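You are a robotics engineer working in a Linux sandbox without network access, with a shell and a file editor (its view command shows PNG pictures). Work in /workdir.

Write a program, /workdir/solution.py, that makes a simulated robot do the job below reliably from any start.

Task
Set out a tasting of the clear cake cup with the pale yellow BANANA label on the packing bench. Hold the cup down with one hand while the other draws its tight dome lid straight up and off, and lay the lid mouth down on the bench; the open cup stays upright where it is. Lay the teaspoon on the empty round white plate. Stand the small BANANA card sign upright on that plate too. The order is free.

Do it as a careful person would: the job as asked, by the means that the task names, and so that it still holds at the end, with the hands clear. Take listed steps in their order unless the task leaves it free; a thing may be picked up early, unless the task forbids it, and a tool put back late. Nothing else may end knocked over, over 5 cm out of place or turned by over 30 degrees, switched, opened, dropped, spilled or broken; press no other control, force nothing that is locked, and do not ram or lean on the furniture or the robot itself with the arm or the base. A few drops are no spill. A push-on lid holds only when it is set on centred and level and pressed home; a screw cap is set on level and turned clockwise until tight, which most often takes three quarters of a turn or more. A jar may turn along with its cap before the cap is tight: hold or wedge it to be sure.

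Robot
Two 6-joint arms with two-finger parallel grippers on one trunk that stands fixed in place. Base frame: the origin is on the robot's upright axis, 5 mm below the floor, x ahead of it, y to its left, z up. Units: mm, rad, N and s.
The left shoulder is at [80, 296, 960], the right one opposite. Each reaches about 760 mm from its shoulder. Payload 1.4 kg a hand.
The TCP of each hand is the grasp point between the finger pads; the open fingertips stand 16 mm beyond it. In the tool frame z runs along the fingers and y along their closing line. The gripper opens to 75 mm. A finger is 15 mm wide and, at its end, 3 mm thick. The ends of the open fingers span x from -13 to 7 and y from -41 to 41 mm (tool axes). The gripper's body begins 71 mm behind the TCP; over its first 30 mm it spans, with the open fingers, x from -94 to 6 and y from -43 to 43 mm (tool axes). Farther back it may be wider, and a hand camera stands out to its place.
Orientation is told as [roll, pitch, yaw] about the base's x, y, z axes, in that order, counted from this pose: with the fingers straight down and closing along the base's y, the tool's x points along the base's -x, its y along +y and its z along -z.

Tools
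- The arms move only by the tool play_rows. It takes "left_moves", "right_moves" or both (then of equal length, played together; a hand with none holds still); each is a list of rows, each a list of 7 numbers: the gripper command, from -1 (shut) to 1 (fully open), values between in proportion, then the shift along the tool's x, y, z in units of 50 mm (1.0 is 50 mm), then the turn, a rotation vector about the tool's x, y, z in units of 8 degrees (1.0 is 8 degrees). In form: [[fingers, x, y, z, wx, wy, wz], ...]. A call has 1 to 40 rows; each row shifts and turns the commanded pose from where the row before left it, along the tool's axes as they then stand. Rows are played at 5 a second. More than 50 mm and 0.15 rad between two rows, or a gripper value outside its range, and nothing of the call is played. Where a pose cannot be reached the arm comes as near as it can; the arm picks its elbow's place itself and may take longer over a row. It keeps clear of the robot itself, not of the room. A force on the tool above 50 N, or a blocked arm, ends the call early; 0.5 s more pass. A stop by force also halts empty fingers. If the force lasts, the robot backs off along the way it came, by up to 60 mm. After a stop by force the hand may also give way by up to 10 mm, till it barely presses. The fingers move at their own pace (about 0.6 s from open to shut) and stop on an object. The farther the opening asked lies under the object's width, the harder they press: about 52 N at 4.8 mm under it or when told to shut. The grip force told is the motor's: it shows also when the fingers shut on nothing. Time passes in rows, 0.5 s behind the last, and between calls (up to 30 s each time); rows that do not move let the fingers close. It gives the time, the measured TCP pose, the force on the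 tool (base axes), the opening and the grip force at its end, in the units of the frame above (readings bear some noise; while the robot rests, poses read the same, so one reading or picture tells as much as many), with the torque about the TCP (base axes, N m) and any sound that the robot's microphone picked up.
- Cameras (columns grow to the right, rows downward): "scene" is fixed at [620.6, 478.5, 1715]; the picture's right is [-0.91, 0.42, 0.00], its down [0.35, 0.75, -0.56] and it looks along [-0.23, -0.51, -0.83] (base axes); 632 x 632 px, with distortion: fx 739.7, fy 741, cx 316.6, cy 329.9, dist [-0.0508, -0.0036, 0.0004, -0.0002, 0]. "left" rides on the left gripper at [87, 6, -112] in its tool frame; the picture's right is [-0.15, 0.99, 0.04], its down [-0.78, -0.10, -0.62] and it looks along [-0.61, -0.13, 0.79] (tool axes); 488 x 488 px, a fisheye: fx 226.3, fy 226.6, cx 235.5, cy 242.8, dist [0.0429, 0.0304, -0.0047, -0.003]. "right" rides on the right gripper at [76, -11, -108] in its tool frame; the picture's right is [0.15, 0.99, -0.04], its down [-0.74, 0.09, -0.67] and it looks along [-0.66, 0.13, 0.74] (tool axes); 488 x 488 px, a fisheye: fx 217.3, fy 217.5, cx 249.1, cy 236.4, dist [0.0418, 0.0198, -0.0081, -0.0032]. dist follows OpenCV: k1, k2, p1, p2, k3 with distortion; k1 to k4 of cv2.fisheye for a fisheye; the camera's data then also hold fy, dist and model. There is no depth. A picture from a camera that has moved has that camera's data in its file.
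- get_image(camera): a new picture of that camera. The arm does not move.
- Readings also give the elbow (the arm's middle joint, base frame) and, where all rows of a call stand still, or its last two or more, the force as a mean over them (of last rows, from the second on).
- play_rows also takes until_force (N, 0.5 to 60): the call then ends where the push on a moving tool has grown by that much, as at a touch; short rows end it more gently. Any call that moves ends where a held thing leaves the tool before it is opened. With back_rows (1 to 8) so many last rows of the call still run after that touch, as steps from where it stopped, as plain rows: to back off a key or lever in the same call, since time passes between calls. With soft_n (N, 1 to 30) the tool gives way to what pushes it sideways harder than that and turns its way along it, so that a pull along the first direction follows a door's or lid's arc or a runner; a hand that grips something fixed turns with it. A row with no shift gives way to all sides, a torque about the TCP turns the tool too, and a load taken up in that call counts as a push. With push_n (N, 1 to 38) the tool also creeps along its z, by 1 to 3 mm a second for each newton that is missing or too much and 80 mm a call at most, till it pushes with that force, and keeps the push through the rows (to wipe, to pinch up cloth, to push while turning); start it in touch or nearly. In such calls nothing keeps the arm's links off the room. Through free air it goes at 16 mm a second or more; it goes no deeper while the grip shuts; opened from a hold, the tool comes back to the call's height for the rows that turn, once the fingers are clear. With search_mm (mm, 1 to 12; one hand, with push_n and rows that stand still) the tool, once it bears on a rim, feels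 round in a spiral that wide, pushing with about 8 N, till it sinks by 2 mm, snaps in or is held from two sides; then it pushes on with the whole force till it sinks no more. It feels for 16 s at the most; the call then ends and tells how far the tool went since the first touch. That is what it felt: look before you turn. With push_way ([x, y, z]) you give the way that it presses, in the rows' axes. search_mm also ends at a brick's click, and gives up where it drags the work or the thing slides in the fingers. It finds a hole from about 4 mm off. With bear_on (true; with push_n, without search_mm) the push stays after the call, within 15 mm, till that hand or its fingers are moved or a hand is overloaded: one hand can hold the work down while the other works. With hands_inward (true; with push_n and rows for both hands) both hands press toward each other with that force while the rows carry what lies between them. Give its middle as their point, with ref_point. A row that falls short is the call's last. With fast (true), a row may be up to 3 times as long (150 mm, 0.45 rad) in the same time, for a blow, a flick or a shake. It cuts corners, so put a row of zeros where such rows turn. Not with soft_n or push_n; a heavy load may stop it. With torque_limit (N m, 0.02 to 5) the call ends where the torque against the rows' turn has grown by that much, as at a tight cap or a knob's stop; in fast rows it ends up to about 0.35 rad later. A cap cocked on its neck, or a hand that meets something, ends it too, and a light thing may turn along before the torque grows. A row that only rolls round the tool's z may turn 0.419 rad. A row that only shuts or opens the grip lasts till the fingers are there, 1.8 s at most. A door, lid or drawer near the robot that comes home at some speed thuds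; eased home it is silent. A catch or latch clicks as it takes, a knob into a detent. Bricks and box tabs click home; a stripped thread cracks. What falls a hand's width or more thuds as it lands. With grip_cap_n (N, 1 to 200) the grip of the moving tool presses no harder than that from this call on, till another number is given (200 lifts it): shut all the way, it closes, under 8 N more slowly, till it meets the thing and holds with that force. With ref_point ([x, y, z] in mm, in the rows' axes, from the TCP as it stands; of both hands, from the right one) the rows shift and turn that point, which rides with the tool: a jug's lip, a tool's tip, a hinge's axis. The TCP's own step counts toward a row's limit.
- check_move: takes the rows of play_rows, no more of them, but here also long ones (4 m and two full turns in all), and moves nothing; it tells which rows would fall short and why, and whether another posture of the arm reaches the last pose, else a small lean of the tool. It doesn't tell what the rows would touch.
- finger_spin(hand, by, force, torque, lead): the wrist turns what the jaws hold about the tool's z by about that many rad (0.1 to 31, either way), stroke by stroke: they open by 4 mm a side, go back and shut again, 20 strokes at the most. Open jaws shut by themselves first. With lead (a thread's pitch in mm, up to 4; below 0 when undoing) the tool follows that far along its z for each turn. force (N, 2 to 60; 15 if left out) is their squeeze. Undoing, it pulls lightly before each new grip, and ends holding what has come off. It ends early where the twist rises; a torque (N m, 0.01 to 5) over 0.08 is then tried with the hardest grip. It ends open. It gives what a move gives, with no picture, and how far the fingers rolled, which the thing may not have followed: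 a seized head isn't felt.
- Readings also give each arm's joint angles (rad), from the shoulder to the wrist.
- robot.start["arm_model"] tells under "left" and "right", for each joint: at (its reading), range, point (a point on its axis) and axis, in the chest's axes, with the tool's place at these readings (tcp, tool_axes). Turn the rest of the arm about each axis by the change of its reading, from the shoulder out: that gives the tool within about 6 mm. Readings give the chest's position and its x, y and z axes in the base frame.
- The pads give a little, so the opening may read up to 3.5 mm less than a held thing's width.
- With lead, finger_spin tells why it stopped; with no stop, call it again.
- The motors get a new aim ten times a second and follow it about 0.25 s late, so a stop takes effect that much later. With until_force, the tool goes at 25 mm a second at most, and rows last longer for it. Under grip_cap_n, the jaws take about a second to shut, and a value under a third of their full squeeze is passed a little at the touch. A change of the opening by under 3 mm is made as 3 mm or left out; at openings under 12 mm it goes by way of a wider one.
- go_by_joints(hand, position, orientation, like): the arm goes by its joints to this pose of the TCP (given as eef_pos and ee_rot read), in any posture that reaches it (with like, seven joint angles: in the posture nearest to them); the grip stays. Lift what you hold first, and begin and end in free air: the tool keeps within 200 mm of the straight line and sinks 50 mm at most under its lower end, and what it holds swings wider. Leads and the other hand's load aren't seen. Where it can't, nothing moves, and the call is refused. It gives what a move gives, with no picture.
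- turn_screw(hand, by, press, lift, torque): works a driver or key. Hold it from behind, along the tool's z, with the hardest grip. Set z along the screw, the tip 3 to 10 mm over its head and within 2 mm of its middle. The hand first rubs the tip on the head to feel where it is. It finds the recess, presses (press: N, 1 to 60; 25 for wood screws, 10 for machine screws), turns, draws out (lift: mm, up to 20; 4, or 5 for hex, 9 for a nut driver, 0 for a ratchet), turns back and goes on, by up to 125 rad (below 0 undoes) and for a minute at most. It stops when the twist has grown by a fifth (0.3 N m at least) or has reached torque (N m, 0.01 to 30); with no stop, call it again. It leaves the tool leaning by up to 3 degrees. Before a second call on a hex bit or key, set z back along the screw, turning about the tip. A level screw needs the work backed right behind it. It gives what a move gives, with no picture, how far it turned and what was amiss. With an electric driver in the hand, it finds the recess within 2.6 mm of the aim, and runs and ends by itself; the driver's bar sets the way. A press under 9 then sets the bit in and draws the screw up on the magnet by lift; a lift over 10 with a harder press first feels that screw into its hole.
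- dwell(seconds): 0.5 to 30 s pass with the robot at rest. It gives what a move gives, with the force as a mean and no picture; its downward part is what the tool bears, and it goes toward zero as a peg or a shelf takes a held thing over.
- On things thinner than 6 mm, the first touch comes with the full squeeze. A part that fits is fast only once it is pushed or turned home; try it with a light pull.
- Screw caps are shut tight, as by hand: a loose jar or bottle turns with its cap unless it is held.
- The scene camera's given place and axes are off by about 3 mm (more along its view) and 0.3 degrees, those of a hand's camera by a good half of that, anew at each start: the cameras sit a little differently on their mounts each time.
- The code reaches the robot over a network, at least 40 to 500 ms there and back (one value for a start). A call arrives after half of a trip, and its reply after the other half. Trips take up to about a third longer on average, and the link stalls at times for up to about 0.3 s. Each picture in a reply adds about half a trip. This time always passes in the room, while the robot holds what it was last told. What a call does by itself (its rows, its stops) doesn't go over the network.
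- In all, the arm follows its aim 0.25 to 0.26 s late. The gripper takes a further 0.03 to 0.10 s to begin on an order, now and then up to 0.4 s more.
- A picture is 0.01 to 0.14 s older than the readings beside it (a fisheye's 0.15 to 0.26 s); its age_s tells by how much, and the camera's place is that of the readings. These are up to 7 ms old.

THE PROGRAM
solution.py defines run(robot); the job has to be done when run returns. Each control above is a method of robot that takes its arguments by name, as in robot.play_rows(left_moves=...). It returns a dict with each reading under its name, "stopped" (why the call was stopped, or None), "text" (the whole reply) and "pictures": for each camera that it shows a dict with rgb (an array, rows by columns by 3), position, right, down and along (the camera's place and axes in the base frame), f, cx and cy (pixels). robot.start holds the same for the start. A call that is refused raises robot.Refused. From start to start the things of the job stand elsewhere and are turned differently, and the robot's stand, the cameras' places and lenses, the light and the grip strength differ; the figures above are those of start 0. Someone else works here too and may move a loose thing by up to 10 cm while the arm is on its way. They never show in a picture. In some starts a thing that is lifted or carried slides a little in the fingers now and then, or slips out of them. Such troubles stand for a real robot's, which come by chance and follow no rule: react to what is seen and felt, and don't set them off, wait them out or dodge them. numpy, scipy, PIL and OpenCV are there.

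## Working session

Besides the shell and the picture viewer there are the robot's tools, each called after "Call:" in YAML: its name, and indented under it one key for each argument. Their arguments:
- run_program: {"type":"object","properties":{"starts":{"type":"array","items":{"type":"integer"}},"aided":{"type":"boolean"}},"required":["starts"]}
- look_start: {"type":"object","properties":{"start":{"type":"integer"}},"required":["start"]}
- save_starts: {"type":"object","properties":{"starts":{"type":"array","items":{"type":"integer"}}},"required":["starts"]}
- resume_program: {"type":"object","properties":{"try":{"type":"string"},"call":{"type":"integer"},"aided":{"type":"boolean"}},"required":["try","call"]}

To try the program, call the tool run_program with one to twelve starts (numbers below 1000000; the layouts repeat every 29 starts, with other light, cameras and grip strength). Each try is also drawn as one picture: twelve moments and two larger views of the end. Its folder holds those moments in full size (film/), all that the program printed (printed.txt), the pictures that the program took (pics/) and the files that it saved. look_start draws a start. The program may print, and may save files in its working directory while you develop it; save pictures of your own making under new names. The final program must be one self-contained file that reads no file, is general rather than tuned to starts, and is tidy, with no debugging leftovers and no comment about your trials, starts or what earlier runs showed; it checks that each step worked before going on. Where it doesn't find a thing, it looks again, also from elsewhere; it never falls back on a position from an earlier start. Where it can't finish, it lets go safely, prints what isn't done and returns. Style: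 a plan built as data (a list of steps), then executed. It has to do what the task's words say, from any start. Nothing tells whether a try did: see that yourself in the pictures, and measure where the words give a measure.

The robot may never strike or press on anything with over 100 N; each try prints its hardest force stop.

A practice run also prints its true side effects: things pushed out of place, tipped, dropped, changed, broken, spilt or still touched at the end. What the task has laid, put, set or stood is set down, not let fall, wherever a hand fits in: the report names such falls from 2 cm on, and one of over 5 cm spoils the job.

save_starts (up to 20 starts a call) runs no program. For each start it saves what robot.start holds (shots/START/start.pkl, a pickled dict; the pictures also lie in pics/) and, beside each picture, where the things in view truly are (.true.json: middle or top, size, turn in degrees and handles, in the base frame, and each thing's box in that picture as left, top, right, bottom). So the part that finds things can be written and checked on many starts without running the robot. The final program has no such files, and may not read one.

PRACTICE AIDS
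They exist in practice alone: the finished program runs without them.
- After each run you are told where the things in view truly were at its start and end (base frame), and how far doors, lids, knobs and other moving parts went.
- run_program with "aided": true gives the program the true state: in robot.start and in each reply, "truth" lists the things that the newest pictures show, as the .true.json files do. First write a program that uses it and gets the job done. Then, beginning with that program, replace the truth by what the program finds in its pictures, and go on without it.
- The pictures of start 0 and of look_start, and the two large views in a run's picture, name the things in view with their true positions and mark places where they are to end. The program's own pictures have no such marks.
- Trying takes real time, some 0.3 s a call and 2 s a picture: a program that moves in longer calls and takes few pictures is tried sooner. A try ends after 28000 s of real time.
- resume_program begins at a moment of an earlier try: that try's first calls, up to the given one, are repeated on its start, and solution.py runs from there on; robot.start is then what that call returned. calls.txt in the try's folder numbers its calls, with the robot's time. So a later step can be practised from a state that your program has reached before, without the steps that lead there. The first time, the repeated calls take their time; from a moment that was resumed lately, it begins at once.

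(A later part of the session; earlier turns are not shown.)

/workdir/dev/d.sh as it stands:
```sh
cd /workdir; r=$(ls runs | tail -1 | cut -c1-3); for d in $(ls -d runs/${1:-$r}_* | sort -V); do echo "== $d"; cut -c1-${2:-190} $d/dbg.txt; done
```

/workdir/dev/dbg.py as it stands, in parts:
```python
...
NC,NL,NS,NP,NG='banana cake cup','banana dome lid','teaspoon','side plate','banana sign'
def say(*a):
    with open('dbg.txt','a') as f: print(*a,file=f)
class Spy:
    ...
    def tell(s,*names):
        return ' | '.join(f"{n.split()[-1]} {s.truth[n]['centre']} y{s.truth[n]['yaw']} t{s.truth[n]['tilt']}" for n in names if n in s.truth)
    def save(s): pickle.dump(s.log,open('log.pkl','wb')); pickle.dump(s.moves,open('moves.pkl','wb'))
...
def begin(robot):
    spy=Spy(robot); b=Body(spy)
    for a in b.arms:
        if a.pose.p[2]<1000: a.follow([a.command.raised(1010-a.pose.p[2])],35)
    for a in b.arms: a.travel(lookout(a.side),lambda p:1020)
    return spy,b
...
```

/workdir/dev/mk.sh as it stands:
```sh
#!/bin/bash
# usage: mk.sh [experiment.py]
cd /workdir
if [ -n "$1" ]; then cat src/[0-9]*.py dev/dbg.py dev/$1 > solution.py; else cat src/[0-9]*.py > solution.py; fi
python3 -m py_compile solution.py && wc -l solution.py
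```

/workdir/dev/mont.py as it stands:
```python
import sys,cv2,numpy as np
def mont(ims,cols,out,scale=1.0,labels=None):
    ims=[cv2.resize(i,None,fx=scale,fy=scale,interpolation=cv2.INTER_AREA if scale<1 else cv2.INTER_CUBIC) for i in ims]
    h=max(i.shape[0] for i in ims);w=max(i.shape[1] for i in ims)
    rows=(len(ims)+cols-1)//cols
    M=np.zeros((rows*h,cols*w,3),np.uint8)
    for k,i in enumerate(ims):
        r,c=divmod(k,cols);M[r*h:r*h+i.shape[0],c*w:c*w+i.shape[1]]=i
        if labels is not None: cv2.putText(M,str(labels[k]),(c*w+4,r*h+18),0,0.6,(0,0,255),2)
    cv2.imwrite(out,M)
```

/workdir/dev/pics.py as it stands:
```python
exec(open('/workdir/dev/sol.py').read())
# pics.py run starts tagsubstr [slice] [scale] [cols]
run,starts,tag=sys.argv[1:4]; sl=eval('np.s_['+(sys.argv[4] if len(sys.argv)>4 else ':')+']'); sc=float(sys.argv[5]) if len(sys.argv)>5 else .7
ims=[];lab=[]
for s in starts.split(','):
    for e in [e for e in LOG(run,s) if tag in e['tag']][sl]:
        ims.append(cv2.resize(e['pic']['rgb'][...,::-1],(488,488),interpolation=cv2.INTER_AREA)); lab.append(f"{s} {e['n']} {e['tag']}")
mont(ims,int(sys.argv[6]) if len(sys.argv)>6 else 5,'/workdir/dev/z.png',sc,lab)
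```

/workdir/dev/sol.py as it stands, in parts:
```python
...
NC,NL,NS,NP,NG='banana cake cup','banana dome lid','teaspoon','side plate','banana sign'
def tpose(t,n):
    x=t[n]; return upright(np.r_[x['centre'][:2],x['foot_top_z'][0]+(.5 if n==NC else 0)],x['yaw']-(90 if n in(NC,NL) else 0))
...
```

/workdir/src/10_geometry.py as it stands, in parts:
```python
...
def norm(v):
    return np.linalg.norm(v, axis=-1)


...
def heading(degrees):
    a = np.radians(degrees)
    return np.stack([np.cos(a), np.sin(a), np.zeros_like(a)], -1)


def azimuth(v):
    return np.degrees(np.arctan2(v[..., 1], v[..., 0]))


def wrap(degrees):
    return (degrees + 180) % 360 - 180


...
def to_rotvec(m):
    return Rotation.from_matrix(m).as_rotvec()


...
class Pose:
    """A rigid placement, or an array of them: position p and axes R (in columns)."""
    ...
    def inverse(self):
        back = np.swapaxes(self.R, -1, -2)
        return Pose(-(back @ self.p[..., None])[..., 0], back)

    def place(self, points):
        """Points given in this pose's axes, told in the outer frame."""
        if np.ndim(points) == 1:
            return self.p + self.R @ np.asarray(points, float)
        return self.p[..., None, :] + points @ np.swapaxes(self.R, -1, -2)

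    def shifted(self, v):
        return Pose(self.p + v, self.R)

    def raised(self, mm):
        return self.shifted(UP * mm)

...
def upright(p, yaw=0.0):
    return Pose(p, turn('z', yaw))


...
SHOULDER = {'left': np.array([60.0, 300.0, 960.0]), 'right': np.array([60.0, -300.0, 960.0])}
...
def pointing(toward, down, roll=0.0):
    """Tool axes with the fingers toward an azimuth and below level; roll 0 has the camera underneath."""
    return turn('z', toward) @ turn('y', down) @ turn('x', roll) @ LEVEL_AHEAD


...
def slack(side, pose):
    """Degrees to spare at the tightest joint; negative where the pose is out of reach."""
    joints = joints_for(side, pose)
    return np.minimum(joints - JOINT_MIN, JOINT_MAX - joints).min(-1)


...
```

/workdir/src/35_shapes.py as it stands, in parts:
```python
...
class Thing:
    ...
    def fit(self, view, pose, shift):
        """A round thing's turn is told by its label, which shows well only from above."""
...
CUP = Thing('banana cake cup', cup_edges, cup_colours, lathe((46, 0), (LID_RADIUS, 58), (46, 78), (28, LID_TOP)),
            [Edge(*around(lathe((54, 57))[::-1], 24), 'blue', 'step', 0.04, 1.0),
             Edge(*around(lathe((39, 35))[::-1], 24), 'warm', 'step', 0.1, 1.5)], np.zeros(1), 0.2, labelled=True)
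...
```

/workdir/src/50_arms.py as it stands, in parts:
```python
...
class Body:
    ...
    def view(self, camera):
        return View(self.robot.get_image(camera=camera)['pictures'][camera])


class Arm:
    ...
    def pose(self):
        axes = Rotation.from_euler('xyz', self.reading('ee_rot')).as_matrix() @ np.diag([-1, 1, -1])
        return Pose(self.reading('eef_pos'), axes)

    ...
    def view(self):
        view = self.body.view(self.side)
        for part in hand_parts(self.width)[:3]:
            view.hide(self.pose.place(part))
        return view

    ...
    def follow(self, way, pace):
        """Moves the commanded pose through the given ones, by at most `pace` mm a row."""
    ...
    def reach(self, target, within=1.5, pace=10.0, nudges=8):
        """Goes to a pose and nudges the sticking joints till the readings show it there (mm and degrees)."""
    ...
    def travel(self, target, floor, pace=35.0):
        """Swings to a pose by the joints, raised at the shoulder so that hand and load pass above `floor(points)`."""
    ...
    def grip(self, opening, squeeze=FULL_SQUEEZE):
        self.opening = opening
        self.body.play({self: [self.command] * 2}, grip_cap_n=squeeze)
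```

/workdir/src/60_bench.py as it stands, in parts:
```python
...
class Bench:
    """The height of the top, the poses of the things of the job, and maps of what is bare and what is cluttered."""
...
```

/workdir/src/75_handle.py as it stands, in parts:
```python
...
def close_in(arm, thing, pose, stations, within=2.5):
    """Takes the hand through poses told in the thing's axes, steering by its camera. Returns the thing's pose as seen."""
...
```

View /workdir/dev/z.png

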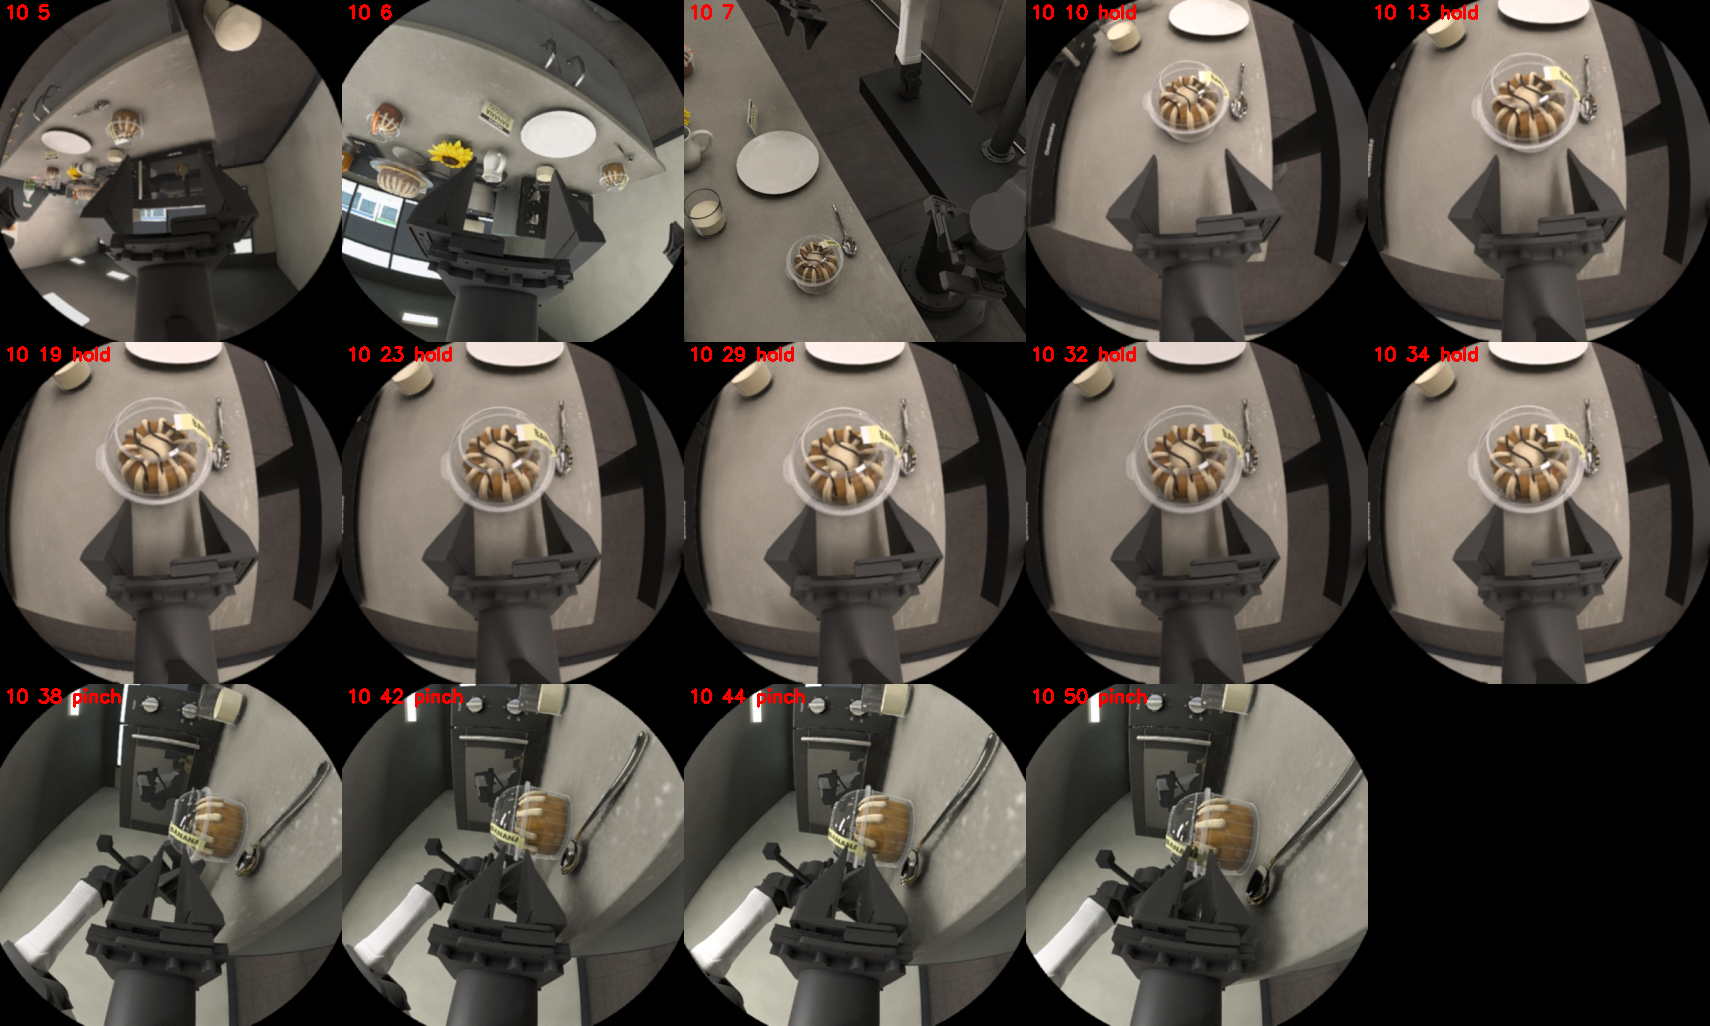

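```bash
cd /workdir && cat dev/truth.py; cat > dev/h1.py <<'E'
exec(open('/workdir/dev/sol.py').read())
for s in range(29):
    t=TR(s); cup=tpose(t,NC); c=upright(cup.p)
    dirs=np.arange(30,131,5)
    P=c@upright((0,0,0),dirs)@Pose((2,56,60),pointing(0,0,-90))
    sl=slack('right',P); ok=dirs[sl>4]
    hs=np.arange(-120,-39,5); out=[]
    for d,zt in ((46,35),(55,30),(63,22)):
        H=c@upright((0,0,0),hs)@Pose((-25.5,0,zt),pointing(0,d,180))@Pose((-7,0,-16))
        k=hs[slack('left',H)>3]; out.append((int(k.min()),int(k.max())) if len(k) else None)
    print(s,cup.p[:2],'yaw %.0f'%wrap(cup.yaw-180),'dR %.0f'%norm((cup.p-SHOULDER['right'])[:2]),(int(ok.min()),int(ok.max())) if len(ok) else 'best %.0f'%sl.max(),out)
E
python3 dev/h1.py
```

```text
import json,pickle
def T(s):
    t={}
    for c in ('left','right','scene'):
        for x in json.load(open(f'/workdir/shots/{s}/pics/000_{c}.true.json'))['things']: t[x['name']]=x
    return t
def S(s): return pickle.load(open(f'/workdir/shots/{s}/start.pkl','rb'))
0 [512. 226.] yaw -7 dR 694 (30, 115) [(-85, -60), (-90, -60), (-90, -60)]
1 [551. 293.] yaw 14 dR 770 (55, 105) [(-75, -55), (-75, -55), (-75, -55)]
2 [551. 234.] yaw 3 dR 725 (35, 115) [(-80, -60), (-80, -60), (-85, -60)]
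3 [537. 323.] yaw 14 dR 785 (65, 100) [(-70, -50), (-70, -50), (-75, -50)]
4 [518. 263.] yaw 11 dR 726 (40, 120) [(-80, -55), (-80, -55), (-85, -55)]
5 [563. 204.] yaw -8 dR 712 (30, 110) [(-80, -65), (-80, -65), (-80, -65)]
6 [592. 240.] yaw 21 dR 758 (45, 110) [(-75, -60), (-75, -60), (-70, -60)]
7 [511. 146.] yaw 11 dR 634 (30, 110) [(-95, -70), (-95, -70), (-95, -70)]
8 [532. 207.] yaw -19 dR 693 (30, 115) [(-85, -65), (-85, -65), (-85, -65)]
9 [628. 318.] yaw -1 dR 839 best -45 [(-60, -55), (-60, -55), (-55, -55)]
10 [530. 148.] yaw 9 dR 649 (30, 110) [(-90, -70), (-90, -70), (-90, -70)]
11 [547. 204.] yaw 3 dR 701 (30, 115) [(-85, -65), (-85, -65), (-85, -65)]
12 [556. 232.] yaw 10 dR 727 (35, 115) [(-80, -60), (-80, -60), (-80, -60)]
13 [560. 272.] yaw -21 dR 760 (50, 110) [(-75, -55), (-75, -55), (-75, -55)]
14 [626. 349.] yaw -18 dR 861 best -67 [(-60, -50), (-55, -50), (-55, -50)]
15 [560. 266.] yaw 23 dR 755 (50, 110) [(-75, -60), (-75, -60), (-75, -60)]
16 [644. 302.] yaw 2 dR 839 best -44 [(-60, -55), (-55, -55), (-55, -55)]
17 [495. 225.] yaw -2 dR 682 (30, 115) [(-90, -60), (-90, -60), (-95, -60)]
18 [567. 274.] yaw -13 dR 766 (50, 105) [(-75, -55), (-75, -55), (-75, -55)]
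19 [605. 212.] yaw 1 dR 748 (40, 110) [(-75, -65), (-75, -65), (-70, -65)]
20 [561. 320.] yaw -13 dR 797 (75, 90) [(-70, -50), (-70, -50), (-70, -50)]
21 [526. 153.] yaw 6 dR 650 (30, 110) [(-90, -70), (-90, -70), (-90, -70)]
22 [524. 137.] yaw 12 dR 637 (30, 110) [(-90, -75), (-95, -75), (-95, -75)]
23 [510. 287.] yaw 0 dR 740 (45, 120) [(-80, -55), (-80, -55), (-85, -55)]
24 [609. 214.] yaw -16 dR 752 (40, 110) [(-75, -65), (-75, -65), (-70, -65)]
25 [655. 243.] yaw 3 dR 806 best -11 [None, (-60, -60), None]
26 [541. 259.] yaw 16 dR 737 (40, 115) [(-80, -60), (-80, -60), (-80, -60)]
27 [523. 143.] yaw -4 dR 641 (30, 110) [(-90, -70), (-95, -70), (-95, -75)]
28 [577. 120.] yaw -23 dR 666 (30, 105) [(-85, -75), (-85, -75), (-85, -75)]
```

```bash
cd /workdir && cat > dev/h2.py <<'E'
def side_pinch(gap,h=60,fwd=2,down=0,roll=0): return Pose((fwd,55+gap,h),pointing(0,down,-90+roll))
def relp(arm,cup,frame):
    s=CUP.fit(arm.view(),cup,4); r=(s.pose@frame).inverse()@arm.pose
    return 'q%.2f edge %s rot %s'%(s.quality,r.place((7,0,0)),np.degrees(to_rotvec(r.R@pointing(0,0,-90).T)))
def work(spy,b):
    bench=Bench(); bench.level=spy.pose(NP).p[2]; L,R=b.arms
    cup=spy.pose(NC); radial=azimuth(cup.p-SHOULDER['right'])
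    # flat nearest to wanted
    want=radial+31+90; k=np.round(wrap(want-cup.yaw)/36)*36; frame=upright((0,0,0),k-90); say('dir',wrap(cup.yaw+k-90))
    spy.tag='pinch'; R.opening=20
    R.travel(cup@frame@side_pinch(35,100,-20),bench.high_road)
    cup=close_in(R,CUP,cup,[frame@side_pinch(35,100,-20),frame@side_pinch(25,62)])
    for gap,op in ((0,20),(-3,14),(3,14)):
        R.grip(op)
        cup=close_in(R,CUP,cup,[frame@side_pinch(20),frame@side_pinch(13)],1.5)
        R.reach(cup@frame@side_pinch(gap),1.2,nudges=5); say('gap',gap,relp(R,cup,frame),spy.tell(NC))
        R.grip(0,5); w=R.width; R.grip(0); say(' w',w,R.width,relp(R,cup,frame),spy.tell(NC))
        if R.width>3:
            at=R.command; z=R.pose.p[2]
            R.follow([at.raised(45)],6); R.view(); say(' up',R.pose.p[2]-z,R.width,spy.tell(NC,NL)); b.view('scene')
            R.follow([at.raised(-6),at],6)
        R.grip(op)
E
bash dev/mk.sh h2.py
```

```text
1172 solution.py
```

Call:
run_program:
  starts: [2,15,18]
  aided: true

```text
start 2: the program crashed; ended at 0 s after 0 calls; force stops 0; side effects: none; picture: runs/017_start2/film.png
truly, at the start (base frame, mm): banana cake cup middle [551.0, 234.0, 919.0], turned -87.0 degrees; teaspoon middle [553.0, 118.0, 898.0], turned 5.0 degrees; side plate middle [495.0, -54.0, 901.0], turned 11.0 degrees; banana sign middle [556.0, -291.0, 916.0], turned 32.0 degrees; small banana cake middle [551.0, 234.0, 925.0], turned -59.0 degrees; banana dome lid middle [551.0, 234.0, 966.0], turned -87.0 degrees; right bench cupboard door middle [405.0, -398.0, 501.0], turned to 0.0 degrees (shut 0.0, open 108.0); spare silk sunflower middle [725.0, -303.0, 942.0], turned 89.0 degrees; bud pot middle [722.0, -303.0, 917.0], turned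 90.0 degrees; left bench cupboard door middle [410.0, 169.0, 501.0], turned to 0.0 degrees (shut 0.0, open 108.0); cream jug middle [683.0, -131.0, 941.0], turned 129.0 degrees; glass of glaze middle [661.0, 70.0, 934.0], turned 116.0 degrees
truly, at the end (base frame, mm): banana cake cup middle [551.0, 234.0, 919.0], turned -87.0 degrees; teaspoon middle [553.0, 118.0, 898.0], turned 5.0 degrees; side plate middle [495.0, -54.0, 901.0], turned 11.0 degrees; banana sign middle [556.0, -291.0, 916.0], turned 32.0 degrees; small banana cake middle [551.0, 234.0, 925.0], turned -59.0 degrees; banana dome lid middle [551.0, 234.0, 966.0], turned -87.0 degrees; right bench cupboard door middle [405.0, -398.0, 501.0], turned to 0.0 degrees (shut 0.0, open 108.0); spare silk sunflower middle [725.0, -303.0, 942.0], turned 89.0 degrees; bud pot middle [722.0, -303.0, 917.0], turned 90.0 degrees; left bench cupboard door middle [410.0, 169.0, 501.0], turned to 0.0 degrees (shut 0.0, open 108.0); cream jug middle [683.0, -131.0, 941.0], turned 129.0 degrees; glass of glaze middle [661.0, 70.0, 934.0], turned 116.0 degrees
truly, parts that move: right bench cupboard door turns from 0 (shut) to 108 (open) degrees: 0 at the start, 0 to 0 on the way, 0 at the end; left bench cupboard door turns from 0 (shut) to 108 (open) degrees: 0 at the start, 0 to 0 on the way, 0 at the end
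Traceback (most recent call last):
KeyError: 'run'

start 15: the program crashed; ended at 0 s after 0 calls; force stops 0; side effects: none; picture: runs/017_start15/film.png
truly, at the start (base frame, mm): banana cake cup middle [560.0, 266.0, 938.0], turned -67.0 degrees; teaspoon middle [619.0, 184.0, 917.0], turned 7.0 degrees; side plate middle [548.0, -105.0, 920.0], turned 100.0 degrees; banana sign middle [449.0, -288.0, 934.0], turned -49.0 degrees; small banana cake middle [560.0, 266.0, 944.0], turned -39.0 degrees; banana dome lid middle [560.0, 266.0, 985.0], turned -67.0 degrees; left bench cupboard door middle [430.0, 193.0, 520.0], turned to 0.0 degrees (shut 0.0, open 108.0); right bench cupboard door middle [464.0, -373.0, 520.0], turned to 0.0 degrees (shut 0.0, open 108.0)
truly, at the end (base frame, mm): banana cake cup middle [560.0, 266.0, 938.0], turned -67.0 degrees; teaspoon middle [619.0, 184.0, 917.0], turned 7.0 degrees; side plate middle [548.0, -105.0, 920.0], turned 100.0 degrees; banana sign middle [449.0, -288.0, 934.0], turned -49.0 degrees; small banana cake middle [560.0, 266.0, 944.0], turned -39.0 degrees; banana dome lid middle [560.0, 266.0, 985.0], turned -67.0 degrees; left bench cupboard door middle [430.0, 193.0, 520.0], turned to 0.0 degrees (shut 0.0, open 108.0); right bench cupboard door middle [464.0, -373.0, 520.0], turned to 0.0 degrees (shut 0.0, open 108.0)
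truly, parts that move: left bench cupboard door turns from 0 (shut) to 108 (open) degrees: 0 at the start, 0 to 0 on the way, 0 at the end; right bench cupboard door turns from 0 (shut) to 108 (open) degrees: 0 at the start, 0 to 0 on the way, 0 at the end
Traceback (most recent call last):
KeyError: 'run'

start 18: the program crashed; ended at 0 s after 0 calls; force stops 0; side effects: none; picture: runs/017_start18/film.png
truly, at the start (base frame, mm): banana cake cup middle [567.0, 274.0, 937.0], turned -103.0 degrees; teaspoon middle [525.0, 103.0, 916.0], turned -50.0 degrees; side plate middle [530.0, -65.0, 919.0], turned 76.0 degrees; banana sign middle [555.0, -336.0, 933.0], turned -175.0 degrees; small banana cake middle [567.0, 274.0, 943.0], turned -75.0 degrees; banana dome lid middle [567.0, 274.0, 984.0], turned -103.0 degrees; right bench cupboard door middle [437.0, -391.0, 519.0], turned to 0.0 degrees (shut 0.0, open 108.0); left bench cupboard door middle [440.0, 176.0, 519.0], turned to 0.0 degrees (shut 0.0, open 108.0)
truly, at the end (base frame, mm): banana cake cup middle [567.0, 274.0, 937.0], turned -103.0 degrees; teaspoon middle [525.0, 103.0, 916.0], turned -50.0 degrees; side plate middle [530.0, -65.0, 919.0], turned 76.0 degrees; banana sign middle [555.0, -336.0, 933.0], turned -175.0 degrees; small banana cake middle [567.0, 274.0, 943.0], turned -75.0 degrees; banana dome lid middle [567.0, 274.0, 984.0], turned -103.0 degrees; right bench cupboard door middle [437.0, -391.0, 519.0], turned to 0.0 degrees (shut 0.0, open 108.0); left bench cupboard door middle [440.0, 176.0, 519.0], turned to 0.0 degrees (shut 0.0, open 108.0)
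truly, parts that move: right bench cupboard door turns from 0 (shut) to 108 (open) degrees: 0 at the start, 0 to 0 on the way, 0 at the end; left bench cupboard door turns from 0 (shut) to 108 (open) degrees: 0 at the start, 0 to 0 on the way, 0 at the end
Traceback (most recent call last):
KeyError: 'run'
```

```bash
cd /workdir && bash dev/d.sh; python3 dev/pics.py 017 15 pinch "1:11" 0.7 5
```

```text
== runs/017_start2
== runs/017_start15
== runs/017_start18cut: runs/017_start2/dbg.txt: No such file or directory
cut: runs/017_start15/dbg.txt: No such file or directory
cut: runs/017_start18/dbg.txt: No such file or directory
Traceback (most recent call last):
  File "/workdir/dev/pics.py", line 6, in <module>
    for e in [e for e in LOG(run,s) if tag in e['tag']][sl]:
                         ~~~^^^^^^^
  File "<string>", line 10, in LOG
FileNotFoundError: [Errno 2] No such file or directory: '/workdir/runs/017_start15/log.pkl'
```

View /workdir/dev/z.png

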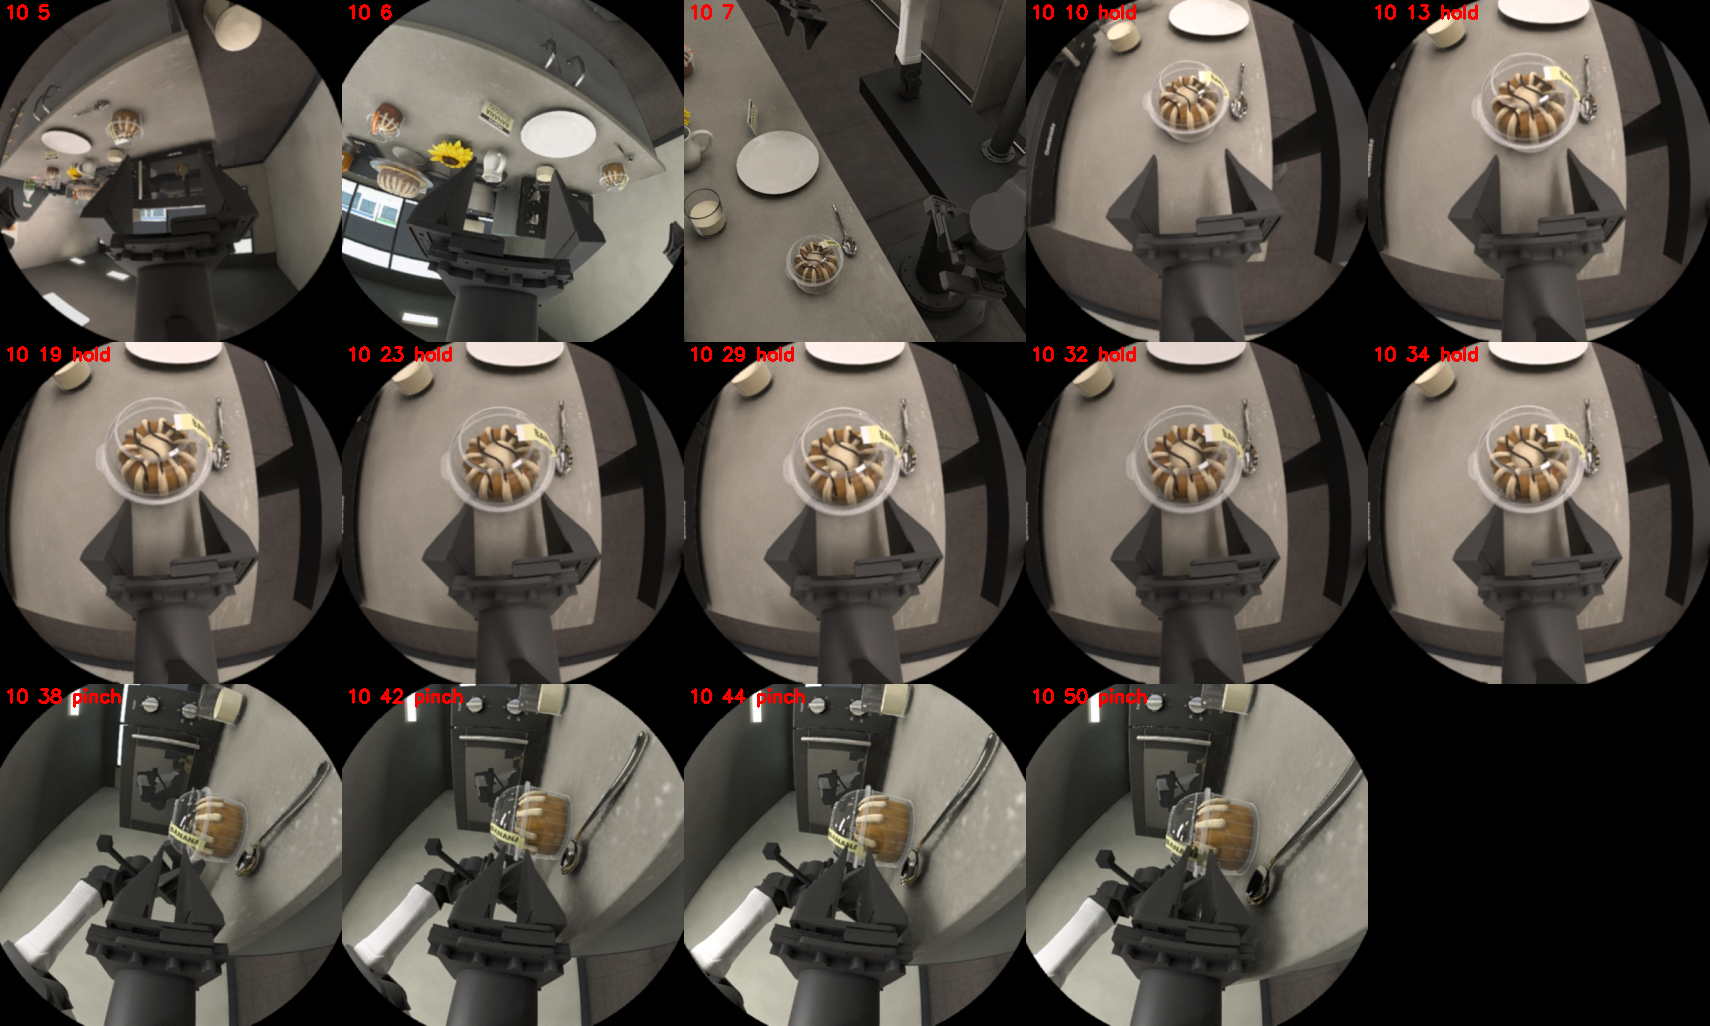

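```bash
cd /workdir && cat >> dev/dbg.py <<'E'
def run(robot):
    spy,b=begin(robot); b.left.view(); b.right.view()
    try: work(spy,b)
    except Setback as e: say('SETBACK',e)
    finally: spy.save()
E
bash dev/mk.sh h2.py
```

```text
1177 solution.py
```

Call:
run_program:
  starts: [2,15]
  aided: true

```text
start 2: the program ran to its end; ended at 94 s after 81 calls; force stops 0; side effects: cup banana was pushed out of place; cake plate is still touched; cup banana was moved or tipped; picture: runs/018_start2/film.png
truly, at the start (base frame, mm): banana cake cup middle [551.0, 234.0, 919.0], turned -87.0 degrees; teaspoon middle [553.0, 118.0, 898.0], turned 5.0 degrees; side plate middle [495.0, -54.0, 901.0], turned 11.0 degrees; banana sign middle [556.0, -291.0, 916.0], turned 32.0 degrees; small banana cake middle [551.0, 234.0, 925.0], turned -59.0 degrees; banana dome lid middle [551.0, 234.0, 966.0], turned -87.0 degrees; right bench cupboard door middle [405.0, -398.0, 501.0], turned to 0.0 degrees (shut 0.0, open 108.0); spare silk sunflower middle [725.0, -303.0, 942.0], turned 89.0 degrees; bud pot middle [722.0, -303.0, 917.0], turned 90.0 degrees; left bench cupboard door middle [410.0, 169.0, 501.0], turned to 0.0 degrees (shut 0.0, open 108.0); cream jug middle [683.0, -131.0, 941.0], turned 129.0 degrees; glass of glaze middle [661.0, 70.0, 934.0], turned 116.0 degrees
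truly, at the end (base frame, mm): banana cake cup middle [609.0, 242.0, 919.0], turned -77.0 degrees; teaspoon middle [553.0, 118.0, 898.0], turned 5.0 degrees; side plate middle [509.0, -51.0, 908.0], turned 28.0 degrees; banana sign middle [556.0, -291.0, 916.0], turned 32.0 degrees; banana dome lid middle [609.0, 242.0, 966.0], turned -77.0 degrees; small banana cake middle [609.0, 242.0, 925.0], turned -50.0 degrees; glass of glaze middle [661.0, 70.0, 934.0], turned 116.0 degrees; microwave door middle [810.0, 287.0, 1032.0], turned to 0.0 degrees (shut 0.0, open 100.0); microwave timer dial middle [780.0, 58.0, 988.0], turned to 0.0 degrees (shut 0.0, open 300.0); microwave power dial middle [780.0, 58.0, 1086.0], turned to 180.0 degrees (shut 0.0, open 180.0); cream jug middle [683.0, -131.0, 941.0], turned 129.0 degrees; microwave turntable middle [975.0, 277.0, 940.0], turned to 0.0 degrees (shut 0.0, open 90.0)
truly, parts that move: right bench cupboard door turns from 0 (shut) to 108 (open) degrees: 0 at the start, 0 to 0 on the way, 0 at the end; left bench cupboard door turns from 0 (shut) to 108 (open) degrees: 0 at the start, 0 to 0 on the way, 0 at the end; microwave door turns from 0 (shut) to 100 (open) degrees: 0 at the start, 0 to 0 on the way, 0 at the end; microwave timer dial turns from 0 (shut) to 300 (open) degrees: 0 at the start, 0 to 0 on the way, 0 at the end; microwave power dial turns from 0 (shut) to 180 (open) degrees: 180 at the start, 180 to 180 on the way, 180 at the end; microwave turntable turns from 0 (shut) to 90 (open) degrees: 0 at the start, 0 to 0 on the way, 0 at the end

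start 15: the program ran to its end; ended at 70 s after 69 calls; force stops 0; side effects: cup banana was pushed out of place; cup banana was moved or tipped; picture: runs/018_start15/film.png
truly, at the start (base frame, mm): banana cake cup middle [560.0, 266.0, 938.0], turned -67.0 degrees; teaspoon middle [619.0, 184.0, 917.0], turned 7.0 degrees; side plate middle [548.0, -105.0, 920.0], turned 100.0 degrees; banana sign middle [449.0, -288.0, 934.0], turned -49.0 degrees; small banana cake middle [560.0, 266.0, 944.0], turned -39.0 degrees; banana dome lid middle [560.0, 266.0, 985.0], turned -67.0 degrees; left bench cupboard door middle [430.0, 193.0, 520.0], turned to 0.0 degrees (shut 0.0, open 108.0); right bench cupboard door middle [464.0, -373.0, 520.0], turned to 0.0 degrees (shut 0.0, open 108.0)
truly, at the end (base frame, mm): banana cake cup middle [658.0, 234.0, 938.0], turned -84.0 degrees; teaspoon middle [626.0, 170.0, 917.0], turned -3.0 degrees; side plate middle [548.0, -105.0, 920.0], turned 100.0 degrees; banana sign middle [449.0, -288.0, 934.0], turned -49.0 degrees; banana dome lid middle [658.0, 234.0, 985.0], turned -84.0 degrees; small banana cake middle [659.0, 233.0, 944.0], turned -53.0 degrees; glass of glaze middle [734.0, 97.0, 952.0], turned 111.0 degrees; microwave door middle [821.0, 339.0, 1051.0], turned to 0.0 degrees (shut 0.0, open 100.0); microwave timer dial middle [808.0, 108.0, 1007.0], turned to 0.0 degrees (shut 0.0, open 300.0); microwave power dial middle [808.0, 108.0, 1104.0], turned to 180.0 degrees (shut 0.0, open 180.0); cream jug middle [746.0, -99.0, 960.0], turned 153.0 degrees; microwave turntable middle [987.0, 340.0, 958.0], turned to 0.0 degrees (shut 0.0, open 90.0)
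truly, parts that move: left bench cupboard door turns from 0 (shut) to 108 (open) degrees: 0 at the start, 0 to 0 on the way, 0 at the end; right bench cupboard door turns from 0 (shut) to 108 (open) degrees: 0 at the start, 0 to 0 on the way, 0 at the end; microwave door turns from 0 (shut) to 100 (open) degrees: 0 at the start, 0 to 0 on the way, 0 at the end; microwave timer dial turns from 0 (shut) to 300 (open) degrees: 0 at the start, 0 to 0 on the way, 0 at the end; microwave power dial turns from 0 (shut) to 180 (open) degrees: 180 at the start, 180 to 180 on the way, 180 at the end; microwave turntable turns from 0 (shut) to 90 (open) degrees: 0 at the start, 0 to 0 on the way, 0 at the end
```

```bash
cd /workdir && bash dev/d.sh; python3 dev/pics.py 018 15 pinch "1:9" 0.8 4
```

```text
== runs/018_start2
dir 93.0
gap 0 q0.26 edge [ 3.  47.8 62.3] rot [0.3 0.1 0.2] cup [551.0, 234.0, 919.0] y-87.0 t0
 w 8.1 0.0 q0.10 edge [ 5.2 47.9 63.9] rot [1.3 1.4 0.1] cup [576.0, 235.0, 919.0] y-86.0 t0
   ! 32 None [('the right forearm leant on something, up to 5 N', '')]
gap -3 q0.28 edge [-0.1 53.7 59.4] rot [0.7 1.2 2.6] cup [586.0, 235.0, 919.0] y-84.0 t0
 w 0.0 0.0 q0.10 edge [ 5.3 44.4 62.5] rot [ 3.2  2.8 -0.1] cup [600.0, 236.0, 919.0] y-84.0 t0
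gap 3 q0.26 edge [-0.3 53.6 61.1] rot [ 0.2 -0.5 -0.3] cup [605.0, 236.0, 919.0] y-82.0 t0
 w 0.0 0.0 q0.29 edge [-8.4 57.5 60.9] rot [ 0.4 -0.2  2.4] cup [609.0, 242.0, 919.0] y-77.0 t0
== runs/018_start15
dir 77.0
gap 0 q0.44 edge [ 3.5 50.1 59.3] rot [-0.2  0.1  0.8] cup [561.0, 266.0, 938.0] y-67.0 t0
 w 7.6 0.0 q0.11 edge [ 4.2 39.8 66.8] rot [ 3.5  1.7 -1.3] cup [591.0, 256.0, 938.0] y-71.0 t0
gap -3 q0.44 edge [ 2.1 50.8 60. ] rot [-0.1  0.1  1.3] cup [595.0, 255.0, 938.0] y-72.0 t0
 w 0.0 0.0 q0.12 edge [-3.3 53.6 62.7] rot [2.5 0.1 2.8] cup [621.0, 247.0, 938.0] y-76.0 t0
gap 3 q0.45 edge [ 1.4 51.6 59.1] rot [-0.1  0.2  0.3] cup [621.0, 247.0, 938.0] y-76.0 t0
 w 0.0 0.0 q0.09 edge [ 4.1 46.1 67.9] rot [ 3.5 -0.2 -0.8] cup [658.0, 234.0, 938.0] y-84.0 t0
```

```bash
cd /workdir && cat > dev/h3.py <<'E'
def work(spy,b):
    bench=Bench(); bench.level=spy.pose(NP).p[2]; L,R=b.arms
    cup=spy.pose(NC); radial=azimuth(cup.p-SHOULDER['right'])
    k=np.round(wrap(radial-10+180-cup.yaw)/36)*36; frame=upright((0,0,0),k-180); d=heading(cup.yaw+k-180); say('dir',wrap(cup.yaw+k-180))
    spy.tag='pinch'; R.opening=46
    def at(r,z): return frame@Pose((-r-16,0,z+23),pointing(0,0,-90))
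    R.travel(cup@at(100,80),bench.high_road)
    cup=close_in(R,CUP,cup,[at(100,80),at(70,48),at(62,46)],1.5)
    c0=spy.pose(NC).p; r=52; out=[]
    for z in list(range(44,80,2))+list(range(80,100,3)):
        now=cup.shifted(spy.pose(NC).p-c0)
        R.reach(now@at(r+9 if z<62 else r+3,z),0.8,nudges=5)
        c=spy.pose(NC).p
        for i in range(30):
            dz=np.clip(0.6*((now@at(0,z)).inverse()@R.pose).p@np.array([0,-1,0]),-1,1)
            R.follow([R.command.shifted(1.5*d+R.pose.R[:,1]*dz)],3)
            if (spy.pose(NC).p-c)@d>0.9: break
        now=cup.shifted(spy.pose(NC).p-c0); p=((now@frame).inverse()@R.pose)
        tips=p.place(np.array([(0,R.width/2,16),(0,-R.width/2,16)])); tip=tips[np.argmin(tips[:,2])]
        r=-tip[0]; out.append('%.1f:%.1f'%(tip[2],r))
        R.reach(now@at(r+9 if z<62 else r+3,z),2,nudges=3)
        if z in(50,62,74): R.view()
    say(' '.join(out)); say(spy.tell(NC))
E
bash dev/mk.sh h3.py
```

```text
1178 solution.py
```

Call:
run_program:
  starts: [17]
  aided: true

```text
start 17: the program ran to its end; ended at 346 s after 411 calls; force stops 0; side effects: cup banana was pushed out of place; cup banana/cap is still touched; cup banana was moved or tipped; picture: runs/019_start17/film.png
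truly, at the start (base frame, mm): banana cake cup middle [495.0, 225.0, 931.0], turned -92.0 degrees; teaspoon middle [493.0, 90.0, 910.0], turned 16.0 degrees; side plate middle [490.0, -83.0, 913.0], turned 6.0 degrees; banana sign middle [516.0, -277.0, 927.0], turned 9.0 degrees; banana dome lid middle [495.0, 225.0, 978.0], turned -92.0 degrees; small banana cake middle [495.0, 225.0, 937.0], turned -64.0 degrees; right bench cupboard door middle [434.0, -402.0, 513.0], turned to 0.0 degrees (shut 0.0, open 108.0); spare silk sunflower middle [740.0, -270.0, 954.0], turned 96.0 degrees; bud pot middle [738.0, -270.0, 929.0], turned 96.0 degrees
truly, at the end (base frame, mm): banana cake cup middle [567.0, 256.0, 932.0], turned -78.0 degrees; teaspoon middle [493.0, 90.0, 910.0], turned 16.0 degrees; side plate middle [490.0, -83.0, 913.0], turned 6.0 degrees; banana sign middle [516.0, -277.0, 927.0], turned 9.0 degrees; banana dome lid middle [566.0, 256.0, 979.0], turned -78.0 degrees; small banana cake middle [566.0, 256.0, 938.0], turned -51.0 degrees; microwave door middle [755.0, 326.0, 1044.0], turned to 0.0 degrees (shut 0.0, open 100.0); microwave timer dial middle [753.0, 95.0, 1000.0], turned to 0.0 degrees (shut 0.0, open 300.0); microwave power dial middle [753.0, 95.0, 1098.0], turned to 180.0 degrees (shut 0.0, open 180.0); glass of glaze middle [664.0, 12.0, 946.0], turned 140.0 degrees; cream jug middle [700.0, -105.0, 953.0], turned -148.0 degrees; microwave turntable middle [921.0, 336.0, 952.0], turned to 0.0 degrees (shut 0.0, open 90.0)
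truly, parts that move: right bench cupboard door turns from 0 (shut) to 108 (open) degrees: 0 at the start, 0 to 0 on the way, 0 at the end; microwave door turns from 0 (shut) to 100 (open) degrees: 0 at the start, 0 to 0 on the way, 0 at the end; microwave power dial turns from 0 (shut) to 180 (open) degrees: 180 at the start, 180 to 180 on the way, 180 at the end; microwave timer dial turns from 0 (shut) to 300 (open) degrees: 0 at the start, 0 to 0 on the way, 0 at the end; microwave turntable turns from 0 (shut) to 90 (open) degrees: 0 at the start, 0 to 0 on the way, 0 at the end
```

```bash
cd /workdir && bash dev/d.sh "" 900
```

```text
== runs/019_start17
dir 34.00000000000003
44.4:44.9 55.2:45.7 56.1:45.0 56.1:45.6 56.7:45.8 62.0:51.3 64.8:48.4 64.3:49.1 67.0:47.0 63.5:49.7 73.9:44.0 62.9:49.2 75.5:42.1 64.6:48.2 80.7:38.6 81.9:38.4 72.6:42.6 90.0:30.5 67.5:47.1 87.3:32.5 84.1:36.9 93.9:27.0 89.5:30.9 102.3:5.2 99.7:5.8
cup [567.0, 256.0, 932.0] y-78.0 t1
```

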